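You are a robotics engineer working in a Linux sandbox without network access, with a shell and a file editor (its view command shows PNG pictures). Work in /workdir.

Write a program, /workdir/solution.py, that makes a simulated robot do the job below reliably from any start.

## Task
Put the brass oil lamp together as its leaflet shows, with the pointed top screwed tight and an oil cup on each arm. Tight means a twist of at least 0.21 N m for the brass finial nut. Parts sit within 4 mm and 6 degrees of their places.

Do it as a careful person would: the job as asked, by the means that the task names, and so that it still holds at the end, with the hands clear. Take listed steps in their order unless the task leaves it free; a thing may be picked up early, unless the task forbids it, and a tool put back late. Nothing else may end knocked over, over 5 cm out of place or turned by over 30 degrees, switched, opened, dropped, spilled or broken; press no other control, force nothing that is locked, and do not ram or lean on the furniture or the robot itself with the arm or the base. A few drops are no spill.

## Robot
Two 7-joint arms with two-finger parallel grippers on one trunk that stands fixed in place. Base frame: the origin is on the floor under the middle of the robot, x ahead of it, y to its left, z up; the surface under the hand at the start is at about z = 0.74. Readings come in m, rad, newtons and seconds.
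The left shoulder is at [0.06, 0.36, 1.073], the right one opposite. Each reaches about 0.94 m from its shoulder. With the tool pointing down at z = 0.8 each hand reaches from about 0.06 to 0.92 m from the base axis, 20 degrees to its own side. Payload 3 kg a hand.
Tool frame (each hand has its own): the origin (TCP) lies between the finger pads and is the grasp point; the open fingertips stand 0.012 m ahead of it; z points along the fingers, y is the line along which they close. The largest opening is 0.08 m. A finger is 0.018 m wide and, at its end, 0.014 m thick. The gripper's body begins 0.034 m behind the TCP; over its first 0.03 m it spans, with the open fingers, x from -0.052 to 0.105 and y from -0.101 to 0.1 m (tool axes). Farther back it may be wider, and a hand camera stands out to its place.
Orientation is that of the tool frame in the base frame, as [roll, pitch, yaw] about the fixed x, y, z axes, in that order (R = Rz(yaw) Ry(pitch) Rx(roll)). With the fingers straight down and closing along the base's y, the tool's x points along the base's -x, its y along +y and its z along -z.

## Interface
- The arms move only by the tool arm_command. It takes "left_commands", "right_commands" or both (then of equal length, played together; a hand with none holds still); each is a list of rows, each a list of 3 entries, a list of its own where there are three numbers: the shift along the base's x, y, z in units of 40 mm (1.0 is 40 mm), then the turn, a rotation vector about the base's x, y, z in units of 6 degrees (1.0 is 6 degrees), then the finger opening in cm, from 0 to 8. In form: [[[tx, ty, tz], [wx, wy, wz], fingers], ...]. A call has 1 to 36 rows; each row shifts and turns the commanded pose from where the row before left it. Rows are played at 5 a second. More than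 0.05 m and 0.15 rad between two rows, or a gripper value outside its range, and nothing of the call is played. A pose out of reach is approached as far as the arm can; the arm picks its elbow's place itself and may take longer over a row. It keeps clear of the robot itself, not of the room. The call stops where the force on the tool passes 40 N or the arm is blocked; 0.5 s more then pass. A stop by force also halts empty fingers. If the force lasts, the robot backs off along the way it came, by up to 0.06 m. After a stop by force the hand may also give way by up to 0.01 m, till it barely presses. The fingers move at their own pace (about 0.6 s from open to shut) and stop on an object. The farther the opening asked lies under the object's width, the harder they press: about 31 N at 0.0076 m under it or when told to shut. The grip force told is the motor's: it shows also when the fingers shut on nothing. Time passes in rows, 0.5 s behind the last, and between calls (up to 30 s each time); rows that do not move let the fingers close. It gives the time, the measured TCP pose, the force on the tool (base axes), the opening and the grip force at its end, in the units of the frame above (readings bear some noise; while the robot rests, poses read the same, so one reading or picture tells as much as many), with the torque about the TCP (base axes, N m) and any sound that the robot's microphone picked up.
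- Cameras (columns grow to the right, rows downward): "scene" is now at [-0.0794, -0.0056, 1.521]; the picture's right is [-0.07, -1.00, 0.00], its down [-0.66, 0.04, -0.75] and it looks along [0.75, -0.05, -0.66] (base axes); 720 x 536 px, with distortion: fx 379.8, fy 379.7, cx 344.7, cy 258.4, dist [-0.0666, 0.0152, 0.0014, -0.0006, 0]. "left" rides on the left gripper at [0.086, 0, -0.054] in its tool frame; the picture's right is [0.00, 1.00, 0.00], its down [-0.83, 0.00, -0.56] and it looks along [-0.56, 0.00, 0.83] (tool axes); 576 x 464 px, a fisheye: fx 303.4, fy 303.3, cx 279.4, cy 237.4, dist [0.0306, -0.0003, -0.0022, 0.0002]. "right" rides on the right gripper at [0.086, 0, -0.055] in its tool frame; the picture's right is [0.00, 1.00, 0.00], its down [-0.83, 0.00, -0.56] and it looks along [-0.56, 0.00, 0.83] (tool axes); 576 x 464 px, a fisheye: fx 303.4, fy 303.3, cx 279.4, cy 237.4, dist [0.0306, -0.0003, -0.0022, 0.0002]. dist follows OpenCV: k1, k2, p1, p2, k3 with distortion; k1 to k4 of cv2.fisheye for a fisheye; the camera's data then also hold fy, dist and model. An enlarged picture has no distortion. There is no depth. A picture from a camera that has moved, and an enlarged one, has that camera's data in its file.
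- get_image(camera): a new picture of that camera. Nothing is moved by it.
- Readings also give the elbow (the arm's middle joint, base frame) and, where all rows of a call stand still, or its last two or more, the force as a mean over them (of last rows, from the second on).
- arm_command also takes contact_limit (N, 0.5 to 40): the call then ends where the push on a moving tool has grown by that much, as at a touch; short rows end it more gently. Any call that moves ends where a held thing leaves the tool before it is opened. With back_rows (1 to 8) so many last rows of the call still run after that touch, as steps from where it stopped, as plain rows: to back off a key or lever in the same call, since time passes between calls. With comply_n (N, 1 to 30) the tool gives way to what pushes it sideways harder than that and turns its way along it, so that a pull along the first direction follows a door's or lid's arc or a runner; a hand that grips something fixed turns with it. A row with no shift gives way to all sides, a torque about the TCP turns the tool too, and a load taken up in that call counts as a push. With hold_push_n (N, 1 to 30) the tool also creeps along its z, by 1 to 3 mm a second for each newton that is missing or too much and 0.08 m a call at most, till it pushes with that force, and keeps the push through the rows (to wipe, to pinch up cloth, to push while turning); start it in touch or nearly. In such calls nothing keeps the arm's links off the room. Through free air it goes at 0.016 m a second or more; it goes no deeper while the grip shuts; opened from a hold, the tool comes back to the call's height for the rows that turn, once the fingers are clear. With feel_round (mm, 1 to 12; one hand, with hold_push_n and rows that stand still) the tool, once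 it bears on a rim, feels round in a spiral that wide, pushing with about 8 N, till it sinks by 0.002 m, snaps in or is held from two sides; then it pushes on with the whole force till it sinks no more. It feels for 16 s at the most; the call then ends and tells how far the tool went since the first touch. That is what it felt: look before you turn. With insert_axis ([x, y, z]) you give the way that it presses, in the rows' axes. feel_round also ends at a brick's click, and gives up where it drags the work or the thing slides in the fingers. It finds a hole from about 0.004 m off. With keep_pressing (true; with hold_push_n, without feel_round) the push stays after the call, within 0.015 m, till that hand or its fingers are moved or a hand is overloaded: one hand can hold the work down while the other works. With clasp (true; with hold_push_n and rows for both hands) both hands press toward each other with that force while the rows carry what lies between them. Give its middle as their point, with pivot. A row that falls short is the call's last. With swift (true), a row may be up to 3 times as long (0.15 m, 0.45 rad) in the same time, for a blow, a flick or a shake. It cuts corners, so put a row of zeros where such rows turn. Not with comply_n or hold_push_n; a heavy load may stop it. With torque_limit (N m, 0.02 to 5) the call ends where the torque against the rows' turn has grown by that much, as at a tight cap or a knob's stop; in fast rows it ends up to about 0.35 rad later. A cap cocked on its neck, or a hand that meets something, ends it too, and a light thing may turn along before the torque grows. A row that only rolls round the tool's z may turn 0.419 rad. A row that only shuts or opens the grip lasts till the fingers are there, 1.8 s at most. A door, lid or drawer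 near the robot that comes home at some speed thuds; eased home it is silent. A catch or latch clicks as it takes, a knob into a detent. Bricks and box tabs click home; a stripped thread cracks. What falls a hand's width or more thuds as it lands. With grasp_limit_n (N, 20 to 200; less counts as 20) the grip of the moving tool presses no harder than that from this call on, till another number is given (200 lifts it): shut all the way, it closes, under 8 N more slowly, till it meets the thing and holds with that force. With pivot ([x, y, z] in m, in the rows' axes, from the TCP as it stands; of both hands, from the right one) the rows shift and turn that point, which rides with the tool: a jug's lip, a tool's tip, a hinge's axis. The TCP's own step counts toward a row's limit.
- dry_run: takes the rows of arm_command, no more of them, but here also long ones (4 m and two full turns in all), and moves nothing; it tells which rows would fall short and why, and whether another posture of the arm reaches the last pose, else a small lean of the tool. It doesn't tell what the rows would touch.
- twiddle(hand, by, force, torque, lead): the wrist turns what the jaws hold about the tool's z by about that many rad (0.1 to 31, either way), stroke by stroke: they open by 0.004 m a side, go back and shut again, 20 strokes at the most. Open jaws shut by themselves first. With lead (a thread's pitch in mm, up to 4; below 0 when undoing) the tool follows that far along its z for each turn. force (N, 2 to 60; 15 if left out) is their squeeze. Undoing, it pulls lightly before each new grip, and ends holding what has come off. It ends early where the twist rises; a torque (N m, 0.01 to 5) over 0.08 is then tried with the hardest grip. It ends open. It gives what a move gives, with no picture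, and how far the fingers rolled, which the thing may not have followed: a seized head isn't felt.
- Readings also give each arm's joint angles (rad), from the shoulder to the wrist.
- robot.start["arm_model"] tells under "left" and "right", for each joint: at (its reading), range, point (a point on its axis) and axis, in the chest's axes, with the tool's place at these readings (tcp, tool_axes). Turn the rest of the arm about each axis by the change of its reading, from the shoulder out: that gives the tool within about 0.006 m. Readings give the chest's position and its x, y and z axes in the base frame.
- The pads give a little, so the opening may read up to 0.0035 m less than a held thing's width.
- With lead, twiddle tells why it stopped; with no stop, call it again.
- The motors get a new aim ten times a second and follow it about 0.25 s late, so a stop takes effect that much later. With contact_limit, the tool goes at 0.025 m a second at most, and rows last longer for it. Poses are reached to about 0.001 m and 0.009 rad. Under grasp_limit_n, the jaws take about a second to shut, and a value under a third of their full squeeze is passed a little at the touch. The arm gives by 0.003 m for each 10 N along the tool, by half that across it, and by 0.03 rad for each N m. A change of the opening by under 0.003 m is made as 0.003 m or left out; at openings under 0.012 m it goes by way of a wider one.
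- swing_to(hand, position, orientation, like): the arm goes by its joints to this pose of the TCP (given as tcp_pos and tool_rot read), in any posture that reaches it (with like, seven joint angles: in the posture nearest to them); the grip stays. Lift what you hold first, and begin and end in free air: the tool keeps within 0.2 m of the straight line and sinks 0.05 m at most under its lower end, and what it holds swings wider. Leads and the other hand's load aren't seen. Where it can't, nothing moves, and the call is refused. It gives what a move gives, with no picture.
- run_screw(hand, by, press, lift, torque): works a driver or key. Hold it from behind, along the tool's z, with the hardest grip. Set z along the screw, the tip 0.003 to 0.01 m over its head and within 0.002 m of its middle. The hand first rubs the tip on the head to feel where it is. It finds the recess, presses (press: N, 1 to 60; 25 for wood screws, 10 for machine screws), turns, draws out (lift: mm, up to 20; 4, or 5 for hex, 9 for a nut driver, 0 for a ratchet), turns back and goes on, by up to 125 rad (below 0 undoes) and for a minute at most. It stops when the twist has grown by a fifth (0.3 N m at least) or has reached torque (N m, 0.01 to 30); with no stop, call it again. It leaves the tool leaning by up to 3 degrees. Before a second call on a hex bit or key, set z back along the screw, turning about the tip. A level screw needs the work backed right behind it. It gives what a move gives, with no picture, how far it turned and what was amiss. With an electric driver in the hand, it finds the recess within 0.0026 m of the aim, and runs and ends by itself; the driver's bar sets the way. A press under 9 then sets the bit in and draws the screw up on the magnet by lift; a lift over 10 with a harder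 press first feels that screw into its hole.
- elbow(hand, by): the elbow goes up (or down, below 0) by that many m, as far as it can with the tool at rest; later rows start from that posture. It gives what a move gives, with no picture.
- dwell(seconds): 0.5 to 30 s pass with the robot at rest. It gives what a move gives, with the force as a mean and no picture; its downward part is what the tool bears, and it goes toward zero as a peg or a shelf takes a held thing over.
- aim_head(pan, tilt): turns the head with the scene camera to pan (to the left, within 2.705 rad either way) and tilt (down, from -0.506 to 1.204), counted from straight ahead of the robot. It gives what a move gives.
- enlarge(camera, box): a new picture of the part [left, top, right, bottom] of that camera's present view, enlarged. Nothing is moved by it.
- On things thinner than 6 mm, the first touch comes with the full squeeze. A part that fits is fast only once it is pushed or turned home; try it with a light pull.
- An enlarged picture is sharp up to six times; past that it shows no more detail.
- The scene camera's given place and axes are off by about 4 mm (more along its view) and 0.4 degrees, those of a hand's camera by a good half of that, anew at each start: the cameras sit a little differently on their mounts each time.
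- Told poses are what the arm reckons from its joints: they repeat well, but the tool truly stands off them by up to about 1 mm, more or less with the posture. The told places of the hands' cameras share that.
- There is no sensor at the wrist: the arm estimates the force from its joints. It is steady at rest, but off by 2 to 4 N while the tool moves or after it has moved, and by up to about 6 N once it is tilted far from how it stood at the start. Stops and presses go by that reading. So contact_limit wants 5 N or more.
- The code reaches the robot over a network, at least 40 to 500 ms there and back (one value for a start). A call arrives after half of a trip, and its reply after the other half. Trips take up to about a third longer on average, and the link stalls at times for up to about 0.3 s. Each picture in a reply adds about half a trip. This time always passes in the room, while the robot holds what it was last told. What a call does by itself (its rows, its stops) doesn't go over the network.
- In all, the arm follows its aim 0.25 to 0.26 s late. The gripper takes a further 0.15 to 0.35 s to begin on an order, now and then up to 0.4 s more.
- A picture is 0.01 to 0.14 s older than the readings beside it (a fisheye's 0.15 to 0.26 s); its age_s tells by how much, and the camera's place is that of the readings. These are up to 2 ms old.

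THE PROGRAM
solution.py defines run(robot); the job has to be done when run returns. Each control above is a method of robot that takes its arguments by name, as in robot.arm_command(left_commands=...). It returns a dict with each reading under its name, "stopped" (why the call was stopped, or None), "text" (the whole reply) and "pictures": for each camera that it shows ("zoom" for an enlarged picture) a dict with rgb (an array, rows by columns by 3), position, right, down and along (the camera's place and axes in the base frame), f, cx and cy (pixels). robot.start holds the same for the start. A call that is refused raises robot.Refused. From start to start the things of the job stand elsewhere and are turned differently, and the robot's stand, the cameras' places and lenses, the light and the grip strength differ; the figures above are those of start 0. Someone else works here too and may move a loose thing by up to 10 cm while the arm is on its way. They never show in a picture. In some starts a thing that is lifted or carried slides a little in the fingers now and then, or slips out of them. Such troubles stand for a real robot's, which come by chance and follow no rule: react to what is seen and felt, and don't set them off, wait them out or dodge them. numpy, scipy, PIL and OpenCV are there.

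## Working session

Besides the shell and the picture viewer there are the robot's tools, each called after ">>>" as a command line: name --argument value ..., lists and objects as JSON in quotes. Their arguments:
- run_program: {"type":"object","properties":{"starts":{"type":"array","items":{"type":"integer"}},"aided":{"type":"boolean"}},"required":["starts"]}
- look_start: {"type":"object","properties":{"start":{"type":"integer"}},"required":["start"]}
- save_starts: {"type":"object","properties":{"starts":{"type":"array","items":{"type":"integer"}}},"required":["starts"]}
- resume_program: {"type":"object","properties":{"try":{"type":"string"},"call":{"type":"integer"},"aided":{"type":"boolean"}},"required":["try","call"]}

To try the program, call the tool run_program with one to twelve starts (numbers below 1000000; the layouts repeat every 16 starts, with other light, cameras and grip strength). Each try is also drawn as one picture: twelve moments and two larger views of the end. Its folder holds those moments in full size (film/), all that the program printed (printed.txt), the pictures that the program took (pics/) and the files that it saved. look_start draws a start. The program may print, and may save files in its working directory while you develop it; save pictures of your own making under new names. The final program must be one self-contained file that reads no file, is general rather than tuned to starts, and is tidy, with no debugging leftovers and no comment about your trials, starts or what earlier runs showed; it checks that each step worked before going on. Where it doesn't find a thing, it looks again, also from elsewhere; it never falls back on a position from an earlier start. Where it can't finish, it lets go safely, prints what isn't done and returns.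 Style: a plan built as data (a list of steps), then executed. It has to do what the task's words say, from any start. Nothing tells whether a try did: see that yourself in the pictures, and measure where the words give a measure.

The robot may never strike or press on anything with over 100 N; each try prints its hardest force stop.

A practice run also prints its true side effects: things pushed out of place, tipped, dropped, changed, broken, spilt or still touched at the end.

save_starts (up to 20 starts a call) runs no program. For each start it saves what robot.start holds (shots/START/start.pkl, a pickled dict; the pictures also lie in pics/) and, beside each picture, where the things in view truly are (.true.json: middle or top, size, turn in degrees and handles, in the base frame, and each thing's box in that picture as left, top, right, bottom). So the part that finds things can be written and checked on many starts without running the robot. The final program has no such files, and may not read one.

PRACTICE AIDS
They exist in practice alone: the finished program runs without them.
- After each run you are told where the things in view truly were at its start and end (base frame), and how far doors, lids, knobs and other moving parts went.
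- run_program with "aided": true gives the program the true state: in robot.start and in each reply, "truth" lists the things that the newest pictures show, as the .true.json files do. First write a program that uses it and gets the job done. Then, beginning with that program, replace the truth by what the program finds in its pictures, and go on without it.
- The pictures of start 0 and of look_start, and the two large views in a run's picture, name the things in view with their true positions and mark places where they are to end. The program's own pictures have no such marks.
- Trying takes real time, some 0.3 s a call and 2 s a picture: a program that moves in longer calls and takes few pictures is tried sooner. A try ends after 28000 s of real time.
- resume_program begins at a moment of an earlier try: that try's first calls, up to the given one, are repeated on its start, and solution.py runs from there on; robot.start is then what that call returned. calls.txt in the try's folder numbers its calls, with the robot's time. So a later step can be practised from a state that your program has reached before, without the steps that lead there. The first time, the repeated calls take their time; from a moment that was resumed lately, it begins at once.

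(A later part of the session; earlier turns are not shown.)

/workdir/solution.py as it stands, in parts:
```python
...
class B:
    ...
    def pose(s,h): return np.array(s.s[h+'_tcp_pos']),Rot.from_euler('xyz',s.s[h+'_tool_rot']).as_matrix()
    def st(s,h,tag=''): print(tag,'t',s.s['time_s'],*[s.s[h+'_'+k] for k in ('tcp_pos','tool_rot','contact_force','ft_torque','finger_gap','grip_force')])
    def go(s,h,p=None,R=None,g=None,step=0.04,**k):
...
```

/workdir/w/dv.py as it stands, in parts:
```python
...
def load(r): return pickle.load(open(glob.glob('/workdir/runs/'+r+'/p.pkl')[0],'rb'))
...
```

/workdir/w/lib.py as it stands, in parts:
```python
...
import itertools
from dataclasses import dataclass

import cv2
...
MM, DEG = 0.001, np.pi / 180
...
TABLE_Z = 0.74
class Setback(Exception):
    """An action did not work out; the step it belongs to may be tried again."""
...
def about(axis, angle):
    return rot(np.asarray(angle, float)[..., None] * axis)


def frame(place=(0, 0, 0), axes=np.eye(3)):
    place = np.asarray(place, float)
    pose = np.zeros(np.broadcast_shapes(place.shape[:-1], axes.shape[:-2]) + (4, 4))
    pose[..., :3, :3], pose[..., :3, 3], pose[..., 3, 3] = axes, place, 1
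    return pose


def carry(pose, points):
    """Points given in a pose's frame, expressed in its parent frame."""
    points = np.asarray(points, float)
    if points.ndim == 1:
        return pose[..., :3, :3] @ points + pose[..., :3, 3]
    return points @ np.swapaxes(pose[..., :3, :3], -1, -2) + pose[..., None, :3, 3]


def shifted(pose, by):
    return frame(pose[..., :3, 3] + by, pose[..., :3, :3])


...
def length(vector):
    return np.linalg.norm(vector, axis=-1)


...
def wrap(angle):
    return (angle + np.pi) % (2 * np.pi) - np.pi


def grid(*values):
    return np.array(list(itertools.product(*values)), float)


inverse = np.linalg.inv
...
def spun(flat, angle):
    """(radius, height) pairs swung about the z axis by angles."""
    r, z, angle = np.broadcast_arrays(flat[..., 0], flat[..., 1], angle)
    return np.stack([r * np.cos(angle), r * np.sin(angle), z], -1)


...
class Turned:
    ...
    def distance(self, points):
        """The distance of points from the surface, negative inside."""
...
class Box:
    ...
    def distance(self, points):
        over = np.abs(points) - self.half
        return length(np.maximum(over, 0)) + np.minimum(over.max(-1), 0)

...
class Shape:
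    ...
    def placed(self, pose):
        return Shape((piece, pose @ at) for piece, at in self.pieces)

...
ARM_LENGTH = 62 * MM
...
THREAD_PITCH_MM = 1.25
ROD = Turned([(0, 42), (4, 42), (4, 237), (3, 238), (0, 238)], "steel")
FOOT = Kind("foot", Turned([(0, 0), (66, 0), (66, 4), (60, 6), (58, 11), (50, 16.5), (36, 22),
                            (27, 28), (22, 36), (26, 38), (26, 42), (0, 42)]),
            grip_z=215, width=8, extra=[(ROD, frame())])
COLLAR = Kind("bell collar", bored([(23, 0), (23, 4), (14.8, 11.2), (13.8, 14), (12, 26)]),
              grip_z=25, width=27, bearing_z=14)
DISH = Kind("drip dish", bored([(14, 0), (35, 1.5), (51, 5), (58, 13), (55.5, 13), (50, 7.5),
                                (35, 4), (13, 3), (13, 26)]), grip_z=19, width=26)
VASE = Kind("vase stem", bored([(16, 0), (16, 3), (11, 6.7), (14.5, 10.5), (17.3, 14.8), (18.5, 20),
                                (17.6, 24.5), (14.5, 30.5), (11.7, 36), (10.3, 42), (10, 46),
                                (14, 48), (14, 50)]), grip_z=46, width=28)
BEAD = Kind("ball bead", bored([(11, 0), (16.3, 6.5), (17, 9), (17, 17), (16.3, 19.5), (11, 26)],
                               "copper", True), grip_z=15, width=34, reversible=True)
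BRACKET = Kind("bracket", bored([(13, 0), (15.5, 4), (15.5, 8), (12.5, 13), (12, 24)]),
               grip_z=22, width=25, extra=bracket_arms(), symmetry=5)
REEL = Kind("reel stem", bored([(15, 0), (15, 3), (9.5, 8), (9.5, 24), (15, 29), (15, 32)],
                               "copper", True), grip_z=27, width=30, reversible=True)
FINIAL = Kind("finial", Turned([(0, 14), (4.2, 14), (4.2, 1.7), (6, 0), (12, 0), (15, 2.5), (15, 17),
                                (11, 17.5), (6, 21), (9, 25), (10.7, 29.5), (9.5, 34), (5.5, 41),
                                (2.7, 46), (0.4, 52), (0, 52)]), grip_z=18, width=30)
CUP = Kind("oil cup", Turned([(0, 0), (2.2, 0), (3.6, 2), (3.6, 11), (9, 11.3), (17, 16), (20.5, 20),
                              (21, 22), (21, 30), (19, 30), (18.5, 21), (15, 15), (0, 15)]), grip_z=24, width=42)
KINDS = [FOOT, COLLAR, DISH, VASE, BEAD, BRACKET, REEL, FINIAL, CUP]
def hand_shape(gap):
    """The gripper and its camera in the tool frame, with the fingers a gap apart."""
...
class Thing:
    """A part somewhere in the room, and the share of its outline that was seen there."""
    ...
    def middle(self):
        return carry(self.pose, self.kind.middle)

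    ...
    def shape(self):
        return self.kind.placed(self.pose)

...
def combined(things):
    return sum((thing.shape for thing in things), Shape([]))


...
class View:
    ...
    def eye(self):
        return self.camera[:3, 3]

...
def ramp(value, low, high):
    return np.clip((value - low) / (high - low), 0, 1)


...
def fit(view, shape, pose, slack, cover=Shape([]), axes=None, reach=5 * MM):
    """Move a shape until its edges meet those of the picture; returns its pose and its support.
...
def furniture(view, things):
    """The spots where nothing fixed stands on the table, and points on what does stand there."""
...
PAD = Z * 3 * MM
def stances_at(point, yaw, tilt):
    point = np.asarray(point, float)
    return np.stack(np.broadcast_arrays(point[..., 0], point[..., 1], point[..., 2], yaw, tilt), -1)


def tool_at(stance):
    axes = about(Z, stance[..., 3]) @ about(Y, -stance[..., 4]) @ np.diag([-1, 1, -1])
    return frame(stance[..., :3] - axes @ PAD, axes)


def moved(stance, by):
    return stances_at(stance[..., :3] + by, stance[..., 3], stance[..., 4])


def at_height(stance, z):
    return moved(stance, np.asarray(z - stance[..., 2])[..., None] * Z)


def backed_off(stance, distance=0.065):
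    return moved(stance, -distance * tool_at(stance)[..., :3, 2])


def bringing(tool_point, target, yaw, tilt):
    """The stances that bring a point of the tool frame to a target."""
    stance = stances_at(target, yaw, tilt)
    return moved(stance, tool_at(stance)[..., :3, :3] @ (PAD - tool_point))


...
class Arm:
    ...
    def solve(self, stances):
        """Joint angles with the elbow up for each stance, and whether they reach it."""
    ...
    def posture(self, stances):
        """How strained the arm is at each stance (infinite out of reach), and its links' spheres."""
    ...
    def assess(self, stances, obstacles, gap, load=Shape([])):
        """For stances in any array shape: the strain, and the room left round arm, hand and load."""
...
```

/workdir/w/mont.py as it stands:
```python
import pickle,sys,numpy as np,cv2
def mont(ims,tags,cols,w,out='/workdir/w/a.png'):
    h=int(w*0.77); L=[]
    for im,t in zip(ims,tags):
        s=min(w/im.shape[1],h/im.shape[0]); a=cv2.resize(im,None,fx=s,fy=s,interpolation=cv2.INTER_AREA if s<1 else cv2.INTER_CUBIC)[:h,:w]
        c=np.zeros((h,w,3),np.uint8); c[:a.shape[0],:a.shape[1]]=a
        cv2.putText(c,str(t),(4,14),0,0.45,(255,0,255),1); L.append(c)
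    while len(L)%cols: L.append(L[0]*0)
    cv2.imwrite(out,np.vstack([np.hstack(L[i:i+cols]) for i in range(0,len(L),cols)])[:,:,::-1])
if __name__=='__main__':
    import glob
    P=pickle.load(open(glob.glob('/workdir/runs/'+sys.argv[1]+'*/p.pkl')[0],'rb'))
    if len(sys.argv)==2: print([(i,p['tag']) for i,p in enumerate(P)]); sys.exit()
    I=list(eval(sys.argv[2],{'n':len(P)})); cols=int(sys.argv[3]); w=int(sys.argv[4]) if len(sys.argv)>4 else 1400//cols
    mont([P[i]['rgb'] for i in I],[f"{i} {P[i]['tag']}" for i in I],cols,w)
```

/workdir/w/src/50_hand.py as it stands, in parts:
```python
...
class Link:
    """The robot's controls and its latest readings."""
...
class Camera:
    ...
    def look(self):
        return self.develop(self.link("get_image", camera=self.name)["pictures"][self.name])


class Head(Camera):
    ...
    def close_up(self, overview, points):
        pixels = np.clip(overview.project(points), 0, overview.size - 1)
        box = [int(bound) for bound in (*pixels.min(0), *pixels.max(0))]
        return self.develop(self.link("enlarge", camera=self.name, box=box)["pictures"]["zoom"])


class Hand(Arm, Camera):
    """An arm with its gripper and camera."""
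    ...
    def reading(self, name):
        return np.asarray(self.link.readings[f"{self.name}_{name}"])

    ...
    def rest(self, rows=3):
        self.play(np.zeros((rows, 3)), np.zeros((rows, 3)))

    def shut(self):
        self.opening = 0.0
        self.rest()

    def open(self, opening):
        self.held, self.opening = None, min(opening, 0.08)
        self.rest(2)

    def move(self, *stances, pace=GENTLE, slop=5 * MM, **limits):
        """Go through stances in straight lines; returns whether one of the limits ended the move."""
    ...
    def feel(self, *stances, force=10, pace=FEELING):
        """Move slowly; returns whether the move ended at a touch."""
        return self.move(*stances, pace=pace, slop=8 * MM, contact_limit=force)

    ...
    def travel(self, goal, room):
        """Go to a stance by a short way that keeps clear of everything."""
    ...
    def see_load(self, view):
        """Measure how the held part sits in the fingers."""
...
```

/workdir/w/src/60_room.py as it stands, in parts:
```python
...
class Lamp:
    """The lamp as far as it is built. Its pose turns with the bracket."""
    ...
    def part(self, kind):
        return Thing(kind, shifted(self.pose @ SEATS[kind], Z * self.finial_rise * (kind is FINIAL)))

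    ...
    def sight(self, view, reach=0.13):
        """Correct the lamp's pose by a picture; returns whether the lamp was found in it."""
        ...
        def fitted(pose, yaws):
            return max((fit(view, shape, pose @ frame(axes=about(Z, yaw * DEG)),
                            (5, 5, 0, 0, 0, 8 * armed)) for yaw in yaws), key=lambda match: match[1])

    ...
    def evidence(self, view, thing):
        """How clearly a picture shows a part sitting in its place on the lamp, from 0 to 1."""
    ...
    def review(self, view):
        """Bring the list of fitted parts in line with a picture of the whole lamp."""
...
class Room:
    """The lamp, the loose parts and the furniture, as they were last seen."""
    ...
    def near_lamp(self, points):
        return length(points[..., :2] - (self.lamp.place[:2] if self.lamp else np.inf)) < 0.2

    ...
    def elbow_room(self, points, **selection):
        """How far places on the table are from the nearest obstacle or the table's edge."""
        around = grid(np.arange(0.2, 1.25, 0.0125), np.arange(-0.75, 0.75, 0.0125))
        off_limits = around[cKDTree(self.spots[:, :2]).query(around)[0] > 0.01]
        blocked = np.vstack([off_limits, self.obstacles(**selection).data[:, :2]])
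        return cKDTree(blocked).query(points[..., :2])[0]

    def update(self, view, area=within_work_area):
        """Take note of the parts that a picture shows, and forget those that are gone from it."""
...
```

```bash
cd /workdir && cat > w/src/70_choices.py <<'E'

# ------------------------------------------------------------------ choosing grasps and places

YAWS = np.arange(0, 360, 15)[:, None] * DEG
GRASP_TILTS = np.arange(-48, 41, 8) * DEG
PLACING_TILTS = np.arange(-24, 57, 8) * DEG
SIDE_TILT = 54 * DEG        # from this tilt on, the rod passes the hand by
DEEPEST = 32 * MM           # otherwise the pads go this far below the rod's tip at most
SPARE_OPENING = 20 * MM
HOVER = 13 * MM             # how far above the rod or a socket a part is lined up


@dataclass
class Grasp:
    hand: Hand
    thing: Thing
    stance: np.ndarray
    opening: float
    cost: float

    @property
    def upright_tilt(self):
        return upright_tilt(inverse(tool_at(self.stance)) @ self.thing.pose)


def cheapest(stances, costs, purpose):
    if not np.isfinite(costs).any():
        raise Setback(f"the hand finds no stance to {purpose}")
    return stances.reshape(-1, 5)[np.argmin(costs)]


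def rated(hand, room, thing, stances, opening, extra=0):
    """Those of some stances at which the open hand can come down round a part, as grasps."""
    obstacles = room.obstacles(thing, keep=lambda points: thing.shape.distance(points) > 4 * MM)
    costs = hand.cost([stances, backed_off(stances)], obstacles, opening).max(0) + extra
    fingers, surface = hand_shape(opening), thing.shape.surface
    return [Grasp(hand, thing, stance, opening, cost)
            for stance, cost in zip(stances.reshape(-1, 5), costs.ravel())
            if np.isfinite(cost) and fingers.distance(carry(inverse(tool_at(stance)), surface)).min() > -MM]


def grasps(hand, room, thing):
    """The ways in which a hand can take a part across its axis."""
    kind, axis = thing.kind, thing.pose[:3, 2]
    height, width = (kind.grip_z, kind.width) if thing.upright else (kind.lying_grip_z, 2 * kind.radius)
    yaws, tilts = YAWS, GRASP_TILTS
    if kind.symmetry:
        yaws = np.arctan2(thing.pose[1, 0], thing.pose[0, 0]) + np.arange(0, 360, 36)[:, None] * DEG
    elif abs(axis[2]) < 0.95:
        yaws = np.arctan2(axis[1], axis[0]) + np.array([[0], [np.pi]])
        tilts = np.arange(-48, 41, 3) * DEG
    point = np.maximum(carry(thing.pose, Z * height), [-np.inf, -np.inf, TABLE_Z + 15 * MM])
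    return rated(hand, room, thing, stances_at(point, yaws, tilts), width + SPARE_OPENING)


def fingertip_grasps(hand, room, thing):
    """Ways to pinch a part just well enough to draw it to where it can be taken properly."""
    bearing, short = hand.bearing(thing.middle), np.arange(0, 19, 2)[:, None, None] * MM
    point = np.r_[thing.middle[:2], TABLE_Z + max(15 * MM, thing.kind.grip_z * thing.upright)]
    stances = stances_at(point - short[..., None] * spun(X, bearing), bearing + YAWS[::2],
                         np.array([-46, -24, 0, 16, 30, 34, 38]) * DEG)
    return rated(hand, room, thing, stances, min(2 * thing.kind.radius + 0.035, 0.075), short / (2 * MM))


def needs_swivel(kind):
    return SEATS[kind][2, 3] + kind.grip_z < ROD.height - DEEPEST - 0.02


def descents(hand, room, kind, yaws):
    """Side stances that bring a part down the rod to its seat or short of it, and their costs."""
    short = np.array([0, 4, 9, 16, 25, 40, 60])[:, None, None] * MM
    stances = stances_at(carry(room.lamp.part(kind).pose, Z * kind.grip_z) + short[..., None] * Z,
                         yaws, SIDE_TILT)
    obstacles = room.obstacles(keep=lambda points: length((points - room.lamp.place)[:, :2]) > 0.035)
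    costs = hand.cost([stances, backed_off(stances)], obstacles, kind.width + SPARE_OPENING).max(0)
    return stances, costs + np.sqrt(short / MM)


def rod_places(hand, room, kind, tilts):
    """The stances from which a part can be put onto the rod, by yaw and tilt, and their costs."""
    lamp, opening = room.lamp, kind.width + SPARE_OPENING
    above = stances_at(lamp.tip + Z * (HOVER + kind.grip_z), YAWS, tilts)
    obstacles = room.obstacles(keep=lambda points: length((points - lamp.place)[:, :2]) > 0.035)
    costs = hand.cost([above, at_height(above, lamp.tip[2] - 0.02)], obstacles, opening).max(0)
    if needs_swivel(kind):
        costs += descents(hand, room, kind, YAWS)[1].min(0) + np.abs(tilts - 36 * DEG) / (7 * DEG)
        return above, np.where(tilts > -DEG, costs, np.inf)
    easy_tilt = 8 * DEG if kind is FINIAL else 16 * DEG
    return above, np.where(tilts < 44 * DEG, costs + np.abs(tilts - easy_tilt) / (20 * DEG), np.inf)


def socket_places(hand, room, kind, tilts):
    """The stances from which a cup can be put into a free socket, and their costs."""
    stances, costs = [], []
    for socket in set(range(len(SOCKETS))) - room.lamp.cups:
        seat = room.lamp.cup(socket).pose[:3, 3]
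        seated = stances_at(seat + Z * kind.grip_z, YAWS, tilts)
        obstacles = room.obstacles(keep=lambda points: (length(points - seat) > 0.05)
                                   | (points[:, 2] > seat[2] + 0.015))
        stances.append(moved(seated, Z * (HOVER + 11 * MM)))
        costs.append(hand.cost([seated, backed_off(seated, 0.035)], obstacles, kind.width + 0.012).max(0)
                     + hand.posture(stances[-1].reshape(-1, 5))[0].reshape(seated.shape[:-1]) / 4)
    return np.array(stances), np.array(costs)


def table_places(hand, room):
    """Stances that put the held part down within easy reach, as upright as can be, and their costs."""
    held = hand.held
    space = room.elbow_room(room.spots) - held.kind.radius
    unease = (8 * ramp(space, 0.09, 0.01) ** 2 + 30 * np.maximum(hand.distance(room.spots) - 0.68, 0)
              + 8 * length(room.spots[:, :2] - [0.64, 0]) + 2 * room.near_lamp(room.spots))
    chosen = np.argsort(unease)[:72:12]

    tilts = np.arange(-51, 43, 3) * DEG
    tilts[np.abs(tilts - upright_tilt(held.pose)) < 1.5 * DEG] = upright_tilt(held.pose)
    tools = tool_at(stances_at(np.zeros(3), YAWS[::2], tilts))
    axes = (tools @ held.pose)[..., :3, 2]
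    lean = np.arccos(np.clip(axes[..., 2], -1, 1))
    # A part that cannot be stood up at once is laid down with its top toward the robot.
    attitude = np.where(lean < 30 * DEG, lean / (4 * DEG),
                        np.where(np.abs(lean - 103 * DEG) < 4 * DEG, 24 + 4 * axes[..., 0], np.inf))
    height = np.maximum(-carry(tools, held.shape.surface)[..., 2].min(-1), 15 * MM)
    usable = np.isfinite(attitude)
    stances = stances_at(room.spots[chosen, None, None] + height[..., None] * Z, YAWS[::2], tilts)
    stances = stances[:, usable]
    costs = hand.cost([stances, backed_off(stances), moved(stances, Z * 0.04)], room.obstacles(),
                      hand.gap + 2 * SPARE_OPENING, hand.load).max(0)
    return stances, costs + attitude[usable] + unease[chosen, None]

E
cat > w/src/80_skills.py <<'E'

# ------------------------------------------------------------------ the work

TIGHT_TORQUE = 0.21     # N m
TORQUE_MARGIN = 0.08


class Workshop:
    """The robot at its table, and all that it can do there."""

    def __init__(self, robot):
        self.link = Link(robot)
        self.head, self.room = Head(self.link), Room()
        self.hands = [Hand(self.link, side) for side in ("left", "right")]
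        self.inspected = False

    # -- looking

    def park(self, *hands):
        for hand in hands:
            if length(hand.stance - hand.berth) > 0.03:
                hand.travel(hand.berth, self.room)

    def go(self, hand, stance):
        self.park(*(other for other in self.hands if other is not hand))
        hand.travel(stance, self.room)

    def survey(self):
        """With the arms out of the way, look over the lamp and the whole table."""
        room = self.room
        self.park(*self.hands)
        overview = self.head.overview()
        first, lamp_seen = room.lamp is None, False
        if not first:
            around = room.lamp.place + grid([-0.16, 0.16], [-0.18, 0.18], [0, 0.2])
            view = self.head.close_up(overview, around)
            lamp_seen = room.lamp.sight(view)
            if lamp_seen:
                room.lamp.review(view)
        for sides in ([-0.13, 0.52], [-0.62, 0.03]):
            half = grid([0.55, 1.1], sides, [TABLE_Z, TABLE_Z + 0.06])
            view = self.head.close_up(overview, np.vstack([half, [0.3, 0, TABLE_Z]]))
            lamp_seen = first or lamp_seen or room.lamp.sight(view, reach=0.22)
            room.update(view)
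        room.spots, room.fixed = furniture(overview, room.loose + room.built)
        if first:
            misfit = room.misfit([hand.first_view for hand in self.hands])
            self.head.offset += misfit
            room.shift(misfit)
        if not lamp_seen:
            raise Setback("the lamp is not to be seen standing on the table")

    def search(self, found, name):
        """Look with the head, then with the hands from several places, until something is found."""
        if not found():
            self.survey()
        for x, y in ((0.66, 0.28), (0.76, 0.12), (0.62, -0.06), (0.42, 0.1)):
            for hand in self.hands:
                if not found():
                    place = np.array([x, -y * hand.inward, 1.08])
                    self.go(hand, stances_at(place, hand.bearing(place), -4 * DEG))
                    view = hand.look()
                    self.room.update(view, lambda points: length(points - view.eye) < 0.55)
        if not found():
            raise Setback(f"the {name} is nowhere to be seen")
        return found()

    def find_foot(self):
        self.search(lambda: self.room.lamp, FOOT.name)

    def look_at_lamp(self, hand):
        """Take a picture of the lamp; returns it, or None if the lamp turns out to have moved."""
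        lamp, view = self.room.lamp, hand.look()
        before = carry(lamp.pose, X * ARM_LENGTH), lamp.place
        if not lamp.sight(view):
            self.survey()
            return None
        shift = length(np.subtract(before, (carry(lamp.pose, X * ARM_LENGTH), lamp.place))).max()
        return view if shift < 0.012 else None

    def inspect(self):
        self.survey()
        self.inspected = len(self.room.lamp.cups) == len(SOCKETS)

    # -- taking parts

    def pick(self, grasp, ways=grasps):
        """Close the fingers on a part; returns False if a closer look calls for another plan."""
        hand, room, expected = grasp.hand, self.room, grasp.thing
        hand.opening = grasp.opening
        self.go(hand, backed_off(grasp.stance))
        view = hand.look()
        found = room.update(view, lambda points: length(points - expected.middle) < 0.14)
        same = [thing for thing in found if thing.kind is expected.kind
                and length(thing.middle - expected.middle) < 0.025]
        if not same and expected in room.loose:
            room.loose.remove(expected)
        alike = [new for thing in same for new in ways(hand, room, thing)
                 if length(wrap(new.stance[3:] - grasp.stance[3:])) < 17 * DEG]
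        if not alike:
            return False
        grasp = min(alike, key=lambda new: new.cost + length(wrap(new.stance - grasp.stance)[3:]) / (4 * DEG))
        hand.move(backed_off(grasp.stance, 0.05))
        if hand.feel(grasp.stance) and length(hand.stance[:3] - grasp.stance[:3]) > 5 * MM:
            raise Setback(f"the fingers met something on their way to the {expected.kind.name}")
        hand.shut()
        if not 3 * MM < hand.gap < grasp.opening - 0.012:
            raise Setback(f"the fingers did not get hold of the {expected.kind.name}")
        room.loose.remove(grasp.thing)
        held = inverse(hand.tool) @ grasp.thing.pose
        hand.held = Thing(expected.kind, shifted(held, -held[1, 3] * Y))
        return True

    def lift(self, hand):
        raised = moved(hand.stance, Z * 0.018)
        hand.move(raised, backed_off(raised, 0.045), pace=0.008)
        hand.see_load(hand.look())

    def let_go(self, hand, spare=SPARE_OPENING):
        hand.open(hand.gap + spare)
        hand.move(backed_off(hand.stance))

    def leave_on_table(self, hand):
        """Release the held part where it is, and see how it has come to lie."""
        left = Thing(hand.held.kind, hand.tool @ hand.held.pose, 0.0)
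        self.let_go(hand, 2 * SPARE_OPENING)
        self.room.update(hand.look(), lambda points: length(points - left.middle) < 0.14)

    def set_down(self, hand):
        stance = cheapest(*table_places(hand, self.room), f"put the {hand.held.kind.name} down")
        self.go(hand, moved(stance, Z * 0.04))
        hand.feel(stance, force=6)
        self.leave_on_table(hand)

    def draw_nearer(self, hand):
        """Slide the pinched part over the table toward the shoulder."""
        ways = spun(X, hand.bearing(hand.stance) + np.arange(110, 251, 14) * DEG)
        tracks = moved(hand.stance, Z * 2 * MM + ways * np.linspace(0.02, 0.09, 6)[:, None, None])
        costs = hand.cost(tracks, self.room.obstacles(), hand.gap + SPARE_OPENING, hand.load)
        costs = np.where(np.isfinite(np.cumsum(costs, 0)), costs, np.inf) + 60 * hand.distance(tracks)
        hand.feel(cheapest(tracks, costs, f"draw the {hand.held.kind.name} nearer"), force=12)
        self.leave_on_table(hand)

    def fetch(self, kind, places):
        """Take a part in a grasp that suits one of its places, regrasping it if need be."""
        room = self.room

        def lying_about():
            things = [thing for thing in room.loose if thing.kind is kind]
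            if kind is CUP:
                return sorted(things, key=lambda cup: -self.cup_hand().distance(cup.middle))
            return sorted(things, key=lambda thing: -thing.support)

        for _ in range(8):
            thing = self.search(lying_about, kind.name)[0]
            direct, indirect = [], []
            for hand in self.hands:
                options = grasps(hand, room, thing)
                if options:
                    placing = places(hand, room, kind, PLACING_TILTS)[1].reshape(-1, len(PLACING_TILTS))
                    placing = np.minimum(placing.min(0), 1e3)
                for grasp in options:
                    tilt = grasp.upright_tilt
                    direct.append((grasp.cost + np.interp(tilt, PLACING_TILTS, placing, 1e3, 1e3), grasp))
                    lean = abs(tilt - np.clip(tilt, -45 * DEG, 33 * DEG))
                    indirect.append((grasp.cost + lean / (4 * DEG), grasp))
            cost, grasp = min(direct, key=lambda option: option[0], default=(np.inf, None))
            if cost < 60:
                if self.pick(grasp):
                    self.lift(grasp.hand)
                    return grasp.hand
            elif indirect:
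                grasp = min(indirect, key=lambda option: option[0])[1]
                if self.pick(grasp):
                    self.lift(grasp.hand)
                    self.set_down(grasp.hand)
            else:
                pinches = [grasp for hand in self.hands for grasp in fingertip_grasps(hand, room, thing)]
                if not pinches:
                    raise Setback(f"the {kind.name} is out of reach")
                grasp = min(pinches, key=lambda pinch: pinch.cost)
                if self.pick(grasp, fingertip_grasps):
                    self.draw_nearer(grasp.hand)
        raise Setback(f"no grasp of the {kind.name} suits its place")

    # -- the lamp's place

    def cup_hand(self):
        """The hand that is nearer to the cups that are still to be fitted."""
        cups = [thing.middle for thing in self.room.loose if thing.kind is CUP] or [self.room.lamp.place]
        return min(self.hands, key=lambda hand: hand.distance(np.mean(cups, 0)))

    def stretch(self, places):
        """By how much a lamp at these places is too far for the work that is left."""
        near = self.cup_hand()
        limits = {hand: 0.73 if hand is near else 0.82 if FINIAL not in self.room.lamp.stack else 0.88
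                  for hand in self.hands}
        return sum(np.maximum(hand.distance(places) - limit, 0) for hand, limit in limits.items())

    def better_stand(self):
        """A handier place to which the lamp can be moved in a straight line, or None."""
        room, here = self.room, self.room.lamp.place
        spots = room.spots[length(room.spots - here) < 0.2]
        tracks = here + (spots - here) * np.linspace(0, 1, 12)[:, None, None]
        space = room.elbow_room(tracks, lamp=False) - FOOT.radius
        unease = self.stretch(spots) + 0.15 * length(spots - here) + 0.02 * ramp(space[-1], 0.05, 0.01)
        unease[space.min(0) < min(0.012, space[0, 0] - MM)] = np.inf
        return spots[unease.argmin()] if unease.min(initial=np.inf) < self.stretch(here) + 0.012 else None

    def bring_lamp_near(self, tolerated=0.015):
        """Lift the lamp by its top, just clear of the table, and stand it within easy reach."""
        room, lamp = self.room, self.room.lamp
        for _ in range(4):
            stand = self.better_stand() if self.stretch(lamp.place) > tolerated else None
            if stand is None or self.stretch(stand) > self.stretch(lamp.place) - 0.01:
                return
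            height, width = ROD.height - (3 * MM if REEL in lamp.stack else 18 * MM), FOOT.width
            if FINIAL in lamp.stack:
                height, width = SEATS[FINIAL][2, 3] + FINIAL.grip_z, FINIAL.width
            hand = min(self.hands, key=lambda hand: hand.distance(lamp.place))
            stances = stances_at(lamp.place + Z * height, YAWS, PLACING_TILTS[2:-1])
            costs = hand.cost([stances, backed_off(stances), moved(stances, stand - lamp.place)],
                              room.obstacles(lamp=False), 0.06).max(0) + np.abs(stances[..., 4]) * 3
            stance = cheapest(stances, costs, "move the lamp")
            hand.opening = width + 0.035
            self.go(hand, backed_off(stance))
            if self.look_at_lamp(hand) is None:
                continue
            stance = stances_at(lamp.place + Z * height, *stance[3:])
            hand.move(backed_off(stance, 0.05))
            if hand.feel(stance):
                raise Setback("the fingers met something on their way to the lamp")
            hand.shut()
            if abs(hand.gap - width) > 4 * MM:
                raise Setback("the fingers did not get hold of the lamp")
            start, shift = hand.stance, stand - lamp.place
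            lift = Z * (9 + len(lamp.stack) / 2) * MM
            hand.move(moved(start, lift), moved(start, lift + shift), pace=0.006, slop=0.012)
            hand.move(moved(start, shift), pace=CREEPING, slop=0.012)
            lamp.pose = shifted(lamp.pose, shift)
            self.let_go(hand, 0.035)
            self.look_at_lamp(hand)

    # -- building

    def line_up_on_rod(self, hand):
        """Bring the held part's bore over the rod's tip; returns False if the lamp has moved."""
        room, lamp, kind = self.room, self.room.lamp, hand.held.kind
        stances, costs = rod_places(hand, room, kind, upright_tilt(hand.held.pose)[None])
        if kind.symmetry:
            # No socket is to end up right behind the rod, seen from the hand that fits the cups.
            arms = (tool_at(stances) @ hand.held.pose)[..., :2, 0]
            behind = np.arctan2(arms[..., 1], arms[..., 0]) - self.cup_hand().bearing(lamp.place)
            costs = costs + 2 * np.cos(kind.symmetry * behind)
        above = cheapest(stances, costs, f"put the {kind.name} on the rod")

        # The rod is sighted from aside and from in front, which gives its distance too.
        asides = moved(above, np.array([[-0.04, 0.07, 0.012], [-0.04, -0.07, 0.012]]) @ about(Z, above[3]).T)
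        self.go(hand, cheapest(asides, hand.cost(asides, room.obstacles(), hand.gap, hand.load), "see the rod"))
        hand.rest(1)
        aside = self.look_at_lamp(hand)
        if aside is None:
            return False
        hand.see_load(aside)
        bearings = [rod_bearing(aside, lamp.tip, hand.load.placed(hand.tool) + combined(lamp.things[1:]))]
        hand.move(self.over(hand, lamp.tip, above[3]))
        hand.rest(1)
        ahead = hand.look()
        hand.see_load(ahead)
        bearings.append(rod_bearing(ahead, lamp.tip, hand.load.placed(hand.tool) + combined(lamp.things[1:])))
        if all(bearings):
            across, coordinates = map(np.array, zip(*bearings))
            shift = np.linalg.solve(across.T @ across + 0.04 * np.eye(2),
                                    across.T @ (coordinates - across @ lamp.place[:2]))
            lamp.pose = shifted(lamp.pose, [*shift, 0])
        elif not lamp.sight(ahead, reach=0.01):
            return False
        hand.move(self.over(hand, lamp.tip, above[3]))
        return True

    @staticmethod
    def over(hand, target, yaw):
        """The stance that holds the part upright, its lower end just above a target."""
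        return bringing(hand.held.pose[:3, 3], target + Z * HOVER, yaw, upright_tilt(hand.held.pose))

    def slide_down(self, hand):
        """Swivel the hand to the side of the threaded part, and bring that down to its seat."""
        kind, (yaw, tilt) = hand.held.kind, hand.stance[3:]
        pose, pivot = hand.tool @ hand.held.pose, carry(hand.held.pose, Z * hand.held.kind.bearing_z)
        tilts = np.r_[np.linspace(tilt, SIDE_TILT + 2 * DEG, 5)[1:], SIDE_TILT]
        hand.held = None        # from here on the rod guides the part, even if it slips
        hand.move(*bringing(pivot, carry(hand.tool, pivot), yaw, tilts))
        stances, costs = descents(hand, self.room, kind, yaw)
        lowest = cheapest(stances, np.minimum(costs, 1e3 - stances[..., 2]), "lower the part")[2]
        seated = hand.stance[2] - pose[2, 3] + self.room.lamp.part(kind).pose[2, 3]
        hand.feel(at_height(hand.stance, max(seated, lowest - MM)), force=15)

    def thread(self, kind):
        """Put a part onto the rod and see that it sits in its place."""
        self.bring_lamp_near()
        lamp, hand = self.room.lamp, self.fetch(kind, rod_places)
        seat = lamp.part(kind).pose[2, 3]
        for _ in range(6):
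            if not self.line_up_on_rod(hand):
                continue
            above = hand.stance
            hang = above[2] - lamp.tip[2] - HOVER
            depth = 24 * MM if needs_swivel(kind) else DEEPEST
            hand.feel(at_height(above, max(lamp.tip[2] - depth, seat + hang - 2 * MM)), force=7, pace=CREEPING)
            if hand.stance[2] - hang < lamp.tip[2] - (3.5 * MM if kind is FINIAL else 20 * MM):
                break
            hand.move(above)
        else:
            raise Setback(f"the {kind.name} does not go onto the rod")
        spin = (hand.tool @ hand.held.pose)[:2, 0]
        if needs_swivel(kind):
            self.slide_down(hand)
        if kind.symmetry:
            lamp.pose = frame(lamp.place, about(Z, np.arctan2(spin[1], spin[0])))
        self.let_go(hand, kind.width + SPARE_OPENING - hand.gap)
        if lamp.evidence(hand.look(), lamp.part(kind)) < 0.4:
            raise Setback(f"the {kind.name} is not seen in its place")
        lamp.stack.append(kind)

    def twist_held(self, hand):
        """Turn the finial a little further; returns the torque that it then holds against."""
        hand.shut()
        hand.move(hand.stance - [0, 0, 0, 14 * DEG, 0])
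        hand.rest()
        gripped = hand.reading("ft_torque")[2]
        hand.open(FINIAL.width + 0.012)
        hand.rest()
        return gripped - hand.reading("ft_torque")[2]

    def screw_tight(self):
        """Run the finial down its thread, then tighten it until it bears the torque asked for."""
        room, lamp = self.room, self.room.lamp
        hand = min(self.hands, key=lambda hand: hand.distance(lamp.place))
        hand.opening = FINIAL.width + SPARE_OPENING
        yaw = hand.bearing(lamp.place) + hand.mid_yaw / 2
        self.go(hand, backed_off(stances_at(lamp.tip + Z * 0.02, yaw, 12 * DEG), 0.05))
        view = self.look_at_lamp(hand)
        if view is None:
            raise Setback("the lamp has moved")
        finial, support = max((fit(view, FINIAL, shifted(lamp.pose @ SEATS[FINIAL], Z * rise),
                                   (1.5, 1.5, 2, 0, 0, 0), combined(lamp.things[:-1]))
                               for rise in (0, THREAD_LENGTH)), key=lambda match: match[1])
        if support < 0.3:
            raise Setback("the finial is not seen on the rod")
        stance = stances_at(carry(finial, Z * FINIAL.grip_z), yaw, 0)
        hand.move(backed_off(stance, 0.025))
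        hand.feel(stance)
        for _ in range(3):
            before = hand.stance[2]
            reply = self.link("twiddle", hand=hand.name, by=20, lead=THREAD_PITCH_MM,
                              torque=TIGHT_TORQUE + TORQUE_MARGIN)
            if "rose" in reply["text"] or before - hand.stance[2] < 3 * MM:
                break
        hand.open(FINIAL.width + 0.012)
        hand.move(stances_at(hand.stance, yaw + 50 * DEG, 0), pace=BRISK)
        tight = any(self.twist_held(hand) > TIGHT_TORQUE + TORQUE_MARGIN for _ in range(8))
        hand.move(backed_off(hand.stance, 0.03), backed_off(hand.stance + [0, 0, 0, 0, 12 * DEG]))
        lamp.finial_rise = 0
        view = self.look_at_lamp(hand)
        if not tight or (view and lamp.evidence(view, lamp.part(FINIAL)) < 0.3):
            raise Setback("the finial is not tight yet")
        lamp.tight = True

    def fit_cup(self):
        """Put one cup into a free socket and see that it sits there."""
        self.bring_lamp_near(tolerated=0.025)
        room, lamp, hand = self.room, self.room.lamp, self.fetch(CUP, socket_places)
        for _ in range(6):
            above = cheapest(*socket_places(hand, room, CUP, upright_tilt(hand.held.pose)[None]),
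                             "put the cup in a socket")
            socket = min(range(len(SOCKETS)), key=lambda index: length(lamp.cup(index).middle - above[:3]))
            self.go(hand, backed_off(above, 0.02))
            hand.rest(1)
            view = self.look_at_lamp(hand)
            if view is None:
                continue
            hand.see_load(view)
            seat = lamp.cup(socket).pose[:3, 3]
            above = self.over(hand, seat + Z * 11 * MM, above[3])
            hand.move(above)
            touched = hand.feel(moved(above, Z * -(HOVER + 16 * MM)), force=6, pace=CREEPING)
            if touched and above[2] - hand.stance[2] > HOVER + 7.5 * MM:
                break
            hand.move(above)
        else:
            raise Setback("the cup does not go into its socket")
        self.let_go(hand, 0.012)
        if lamp.evidence(hand.look(), lamp.cup(socket)) < 0.4:
            raise Setback("the cup is not seen in its socket")
        lamp.cups.add(socket)

    # -- after a setback

    def stand_back(self):
        """Put down whatever is held, open the hands and take them out of the way."""
        for hand in self.hands:
            if hand.held:
                self.set_down(hand)
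            elif length(hand.stance - hand.berth) > 0.03:
                hand.open(max(hand.gap + 0.01, 0.05))
                if hand.assess(hand.stance[None], self.room.obstacles(), hand.gap)[1] < 0.025:
                    hand.move(backed_off(hand.stance, 0.05), slop=0.05)
        self.park(*self.hands)

E
cat > w/src/90_plan.py <<'E'

# ------------------------------------------------------------------ the plan

@dataclass(frozen=True)
class Step:
    goal: str
    action: Callable[[Workshop], None]
    done: Callable[[Workshop], bool]


def on_lamp(test):
    return lambda shop: shop.room.lamp is not None and test(shop.room.lamp)


def threading(kind):
    return Step(f"put the {kind.name} on the rod", lambda shop: shop.thread(kind),
                on_lamp(lambda lamp: kind in lamp.stack))


def fitting_cup(number):
    return Step(f"put oil cup {number} on its arm", Workshop.fit_cup,
                on_lamp(lambda lamp: len(lamp.cups) >= number))


PLAN = [
    Step("find the lamp's foot", Workshop.find_foot, on_lamp(lambda lamp: True)),
    threading(COLLAR),
    threading(DISH),
    threading(VASE),
    threading(BEAD),
    threading(BRACKET),
    threading(REEL),
    threading(FINIAL),
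    Step("screw the finial tight", Workshop.screw_tight, on_lamp(lambda lamp: lamp.tight)),
    *(fitting_cup(number) for number in range(1, len(SOCKETS) + 1)),
    Step("stand back and check the lamp", Workshop.inspect, lambda shop: shop.inspected),
]
TRIES_PER_STEP = 6


def run(robot):
    shop, tries, unsure = Workshop(robot), Counter(), False
    while pending := [step for step in PLAN if not step.done(shop)]:
        step = pending[0]
        if tries[step] >= TRIES_PER_STEP:
            break
        try:
            if unsure:
                shop.stand_back()
                shop.survey()
                unsure = False
            else:
                print(f"Next: {step.goal}.")
                tries[step] += 1
                step.action(shop)
        except Setback as setback:
            print(f"Setback: {setback}.")
            tries[step] += unsure
            unsure = True
    if pending:
        with suppress(Setback):
            shop.stand_back()
        print("Not done: " + "; ".join(step.goal for step in pending) + ".")
    else:
        print("The lamp is assembled.")
E
python3 - <<'E'
s=open('/workdir/w/src/10_geometry.py').read()
s=s.replace("from dataclasses import dataclass\n","from collections import Counter\nfrom contextlib import suppress\nfrom dataclasses import dataclass\nfrom typing import Callable\n")
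open('/workdir/w/src/10_geometry.py','w').write(s)
E
cat > w/debug.py <<'E'


# ======== DEV ONLY
import pickle, time, traceback, functools
np.set_printoptions(suppress=True, precision=3, linewidth=200)
_G = dict(link=None, pics=[], log=open('log.txt', 'w'), shop=None, truth=[])
_NAMES = {'foot': FOOT, 'collar': COLLAR, 'dish': DISH, 'vase': VASE, 'bead': BEAD, 'bracket': BRACKET, 'reel': REEL, 'finial': FINIAL, 'oil cup': CUP}
def _log(*a):
    print('%6.1f c%d p%d' % (_G['link'].readings['time_s'] if _G['link'] else 0, _G.get('n', 0), len(_G['pics']) - 1), *a, file=_G['log'], flush=True)
def _st(s): return '(%.4f %.4f %.4f y%.0f t%.1f)' % (*s[:3], s[3] / DEG, s[4] / DEG)
def _err(kind, pose):
    T = [t for t in _G['truth'] if any(k in t['name'] and v is kind for k, v in _NAMES.items())]
    m = carry(pose, Z * .119 if kind is FOOT else kind.middle)
    if not T: return ''
    t = min(T, key=lambda t: length(t['centre'] - m)); return 'ERR %s truetilt %s' % (((m - t['centre']) / MM).round(1), t['tilt'])
def _wrap(cls, name, after):
    f = getattr(cls, name)
    def g(*a, **k):
        try: r = f(*a, **k)
        except Setback as e:
            if not getattr(e, 'seen', 0): e.seen = 1; _log('SETBACK in', name, e)
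            raise
        after(r, *a, **k); return r
    setattr(cls, name, g)
def _call(r, link, control, **k):
    _G['link'] = link; _G['n'] = _G.get('n', 0) + 1
    if control in ('get_image', 'enlarge'):
        p = dict(r['pictures']['zoom' if control == 'enlarge' else k['camera']]); p['cam'] = k['camera']; _G['truth'] = r.get('truth', [])
        p['tag'] = '/'.join([f.name for f in traceback.extract_stack() if f.name not in ('g', '_call', 'look', '__call__', '<lambda>')][-2:])
        p['state'] = {a: b for a, b in link.readings.items() if a not in ('pictures', 'arm_model')}
        s = _G['shop']; L = s.room.lamp
        p['lamp'] = L and (L.pose, [x.name for x in L.stack], set(L.cups), L.finial_rise, L.tight); p['loose'] = [(t.kind.name, t.pose, t.support) for t in s.room.loose]
        p['held'] = {h.name: h.held and (h.held.kind.name, h.held.pose) for h in s.hands}; p['room'] = (s.room.spots, s.room.fixed); p['offset'] = s.head.offset.copy(); p['call'] = _G['n']
        _G['pics'].append(p)
    if r['stopped']: _log('   stopped:', r['stopped'][:150])
    for l in r['text'].split('\n'):
        if 'heard' in l or (control == 'twiddle' and not l.startswith(('left', 'right', 'chest', 'head', 'time'))): _log('   TXT', l[:250])
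_wrap(Link, '__call__', _call)
def _mv(r, h, *s, **k):
    _log('  move', h.name[0], _st(h.stance), 'off', ((h.stance - s[-1])[:3] / MM).round(1), 'F', h.reading('contact_force'), 'gap', h.gap, *(['q', h.reading('joint angles').round(1)] if k.get('pace') == BRISK else []))
_wrap(Hand, 'move', _mv)
_wrap(Hand, 'shut', lambda r, h: _log('  shut', h.gap, h.reading('grip_force'), h.reading('contact_force')))
_wrap(Hand, 'see_load', lambda r, h, v: _log('  load', h.held.kind.name, 'sup %.2f' % h.held.support, 'padin', (carry(inverse(h.held.pose), PAD) / MM).round(1), 'uptilt %.1f' % (upright_tilt(h.held.pose) / DEG), _err(h.held.kind, h.tool @ h.held.pose)))
_wrap(Lamp, 'sight', lambda r, L, v, **k: _log('  sight', r, L.place.round(4), 'yaw %.1f' % (np.arctan2(L.pose[1, 0], L.pose[0, 0]) / DEG), 'sup %.2f' % fit(v, combined(L.things).placed(inverse(L.pose)), L.pose, (1, 1, 0, 0, 0, 0))[1], _err(FOOT, L.pose)))
_wrap(Lamp, 'evidence', lambda r, L, v, t: _log('  evidence', t.kind.name, '%.2f' % r, _err(t.kind, t.pose)))
_wrap(Room, 'update', lambda r, *a: _log('  found', '; '.join('%s%s %s %.2f' % (t.kind.name, '' if t.upright else '(z%.1f az%.0f)' % (t.pose[2, 2], np.arctan2(t.pose[1, 2], t.pose[0, 2]) / DEG), t.middle[:2], t.support) for t in r)))
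_wrap(Room, 'misfit', lambda r, *a: _log('  misfit', r))
for _n in ('twist_held', 'better_stand'): _wrap(Workshop, _n, lambda r, *a, _n=_n: _log(' ', _n, r))
_wrap(Workshop, 'line_up_on_rod', lambda r, s, h: _log('  lined up', r, s.room.lamp.place.round(4), _err(FOOT, s.room.lamp.pose)))
def _before(cls, name, txt):
    f = getattr(cls, name)
    def g(*a, **k):
        _log(name.upper(), txt(*a, **k)); return f(*a, **k)
    setattr(cls, name, g)
_before(Workshop, 'pick', lambda s, g, *a: '%s %s %s cost %.1f' % (g.thing.kind.name, g.hand.name, _st(g.stance), g.cost))
for _n in ('survey', 'set_down', 'draw_nearer', 'stand_back', 'slide_down'): _before(Workshop, _n, lambda *a: '')
_rb = rod_bearing
def rod_bearing(v, tip, cover):
    r = _rb(v, tip, cover); _log('  bearing', r and '%.1f' % ((r[1] - r[0] @ tip[:2]) / MM)); return r
_init = Workshop.__init__
def _init2(s, robot):
    _G['shop'] = s
    if RESUME:
        real = robot.start; first = pickle.load(open('/workdir/runs/%s/start.pkl' % RESUME[0], 'rb'))
        class R:
            start = first
            def __getattr__(_, n): return getattr(robot, n)
        _init(s, R()); s.link.readings.update(real)
        p = pickle.load(open('/workdir/runs/%s/p.pkl' % RESUME[0], 'rb'))[RESUME[1]]; K = {k.name: k for k in KINDS}
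        L = s.room.lamp = Lamp(p['lamp'][0]); L.stack = [K[n] for n in p['lamp'][1]]; L.cups, L.finial_rise, L.tight = p['lamp'][2:]
        s.room.loose = [Thing(K[n], a, b) for n, a, b in p['loose']]; s.room.spots, s.room.fixed = p['room']; s.head.offset = p['offset']
    else:
        _init(s, robot); pickle.dump(dict(robot.start), open('start.pkl', 'wb'))
    _G['link'] = s.link; _log('mount', [(h.mount / MM).round(1) for h in s.hands])
Workshop.__init__ = _init2
_print = print
def print(*a, **k):
    if 'file' not in k:
        _log('##', *a)
        if a[0].startswith('Next'): return
    _print(*a, **k)
_run = run
def run(robot):
    t0 = time.time()
    try: _run(robot)
    except Exception: print(traceback.format_exc()[-900:])
    finally:
        pickle.dump(_G['pics'], open('p.pkl', 'wb')); _log('real', time.time() - t0, 'cpu', time.process_time())
RESUME = None
E
cat > w/build.sh <<'E'
#!/bin/bash
# build.sh -> w/lib.py ; build.sh dev ['extra python'] -> solution.py with logging ; build.sh final -> clean solution.py
cd /workdir && cat w/src/*.py > w/lib.py
[ "$1" = dev ] && { cat w/lib.py w/debug.py > solution.py; echo "$2" >> solution.py; }
[ "$1" = final ] && cp w/lib.py solution.py
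python3 -c "import sys; sys.path.insert(0,'w'); import lib"
E
w/build.sh dev 'TRIES_PER_STEP=3'; wc -l w/lib.py; python3 --version
```

```text
1791 w/lib.py
Python 3.13.15
```

>>> run_program --starts '[0]' --aided true

```text
start 0: the program ran to its end; ended at 1051 s after 389 calls; force stops 0; side effects: none; picture: runs/013_start0/film.png
truly, at the start (base frame, m): brass lamp foot middle [0.765, -0.045, 0.859], turned 180.0 degrees; brass bell collar middle [0.699, 0.067, 0.753], turned 27.0 degrees; brass drip dish middle [0.831, 0.13, 0.753], turned -160.0 degrees; brass vase stem middle [0.592, 0.187, 0.765], turned -59.0 degrees; copper ball bead middle [0.86, 0.305, 0.753], turned -3.0 degrees; five-armed brass bracket middle [0.775, -0.241, 0.752], turned -25.0 degrees; copper reel stem middle [0.549, 0.253, 0.756], turned 105.0 degrees; brass oil cup middle [0.61, -0.003, 0.755], turned -160.0 degrees; brass oil cup middle [0.555, -0.342, 0.755], turned 90.0 degrees; brass oil cup middle [0.549, -0.123, 0.755], turned 147.0 degrees; brass oil cup middle [0.616, -0.492, 0.755], turned -25.0 degrees; brass oil cup middle [0.729, -0.399, 0.755], turned 37.0 degrees; brass finial nut middle [0.562, 0.325, 0.752], turned 144.0 degrees; drilled cup rail middle [0.62, -0.231, 0.747], turned -90.0 degrees
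truly, at the end (base frame, m): brass lamp foot middle [0.737, -0.099, 0.859], turned 178.0 degrees; brass bell collar middle [0.736, -0.1, 0.795], turned -171.0 degrees; brass drip dish middle [0.737, -0.1, 0.821], turned 176.0 degrees; brass vase stem middle [0.737, -0.1, 0.859], turned -70.0 degrees; copper ball bead middle [0.737, -0.1, 0.897], turned -25.0 degrees; five-armed brass bracket middle [0.74, -0.095, 0.922], turned -33.0 degrees; copper reel stem middle [0.737, -0.1, 0.95], turned 80.0 degrees; brass oil cup middle [0.74, -0.162, 0.926], turned 64.0 degrees; brass oil cup middle [0.771, -0.048, 0.926], turned 179.0 degrees; brass oil cup middle [0.797, -0.116, 0.926], turned 149.0 degrees; brass oil cup middle [0.679, -0.122, 0.926], turned -9.0 degrees; brass oil cup middle [0.698, -0.052, 0.926], turned 82.0 degrees; brass finial nut middle [0.737, -0.099, 0.992], turned 78.0 degrees
Setback: the finial is not tight yet.
The lamp is assembled.
```

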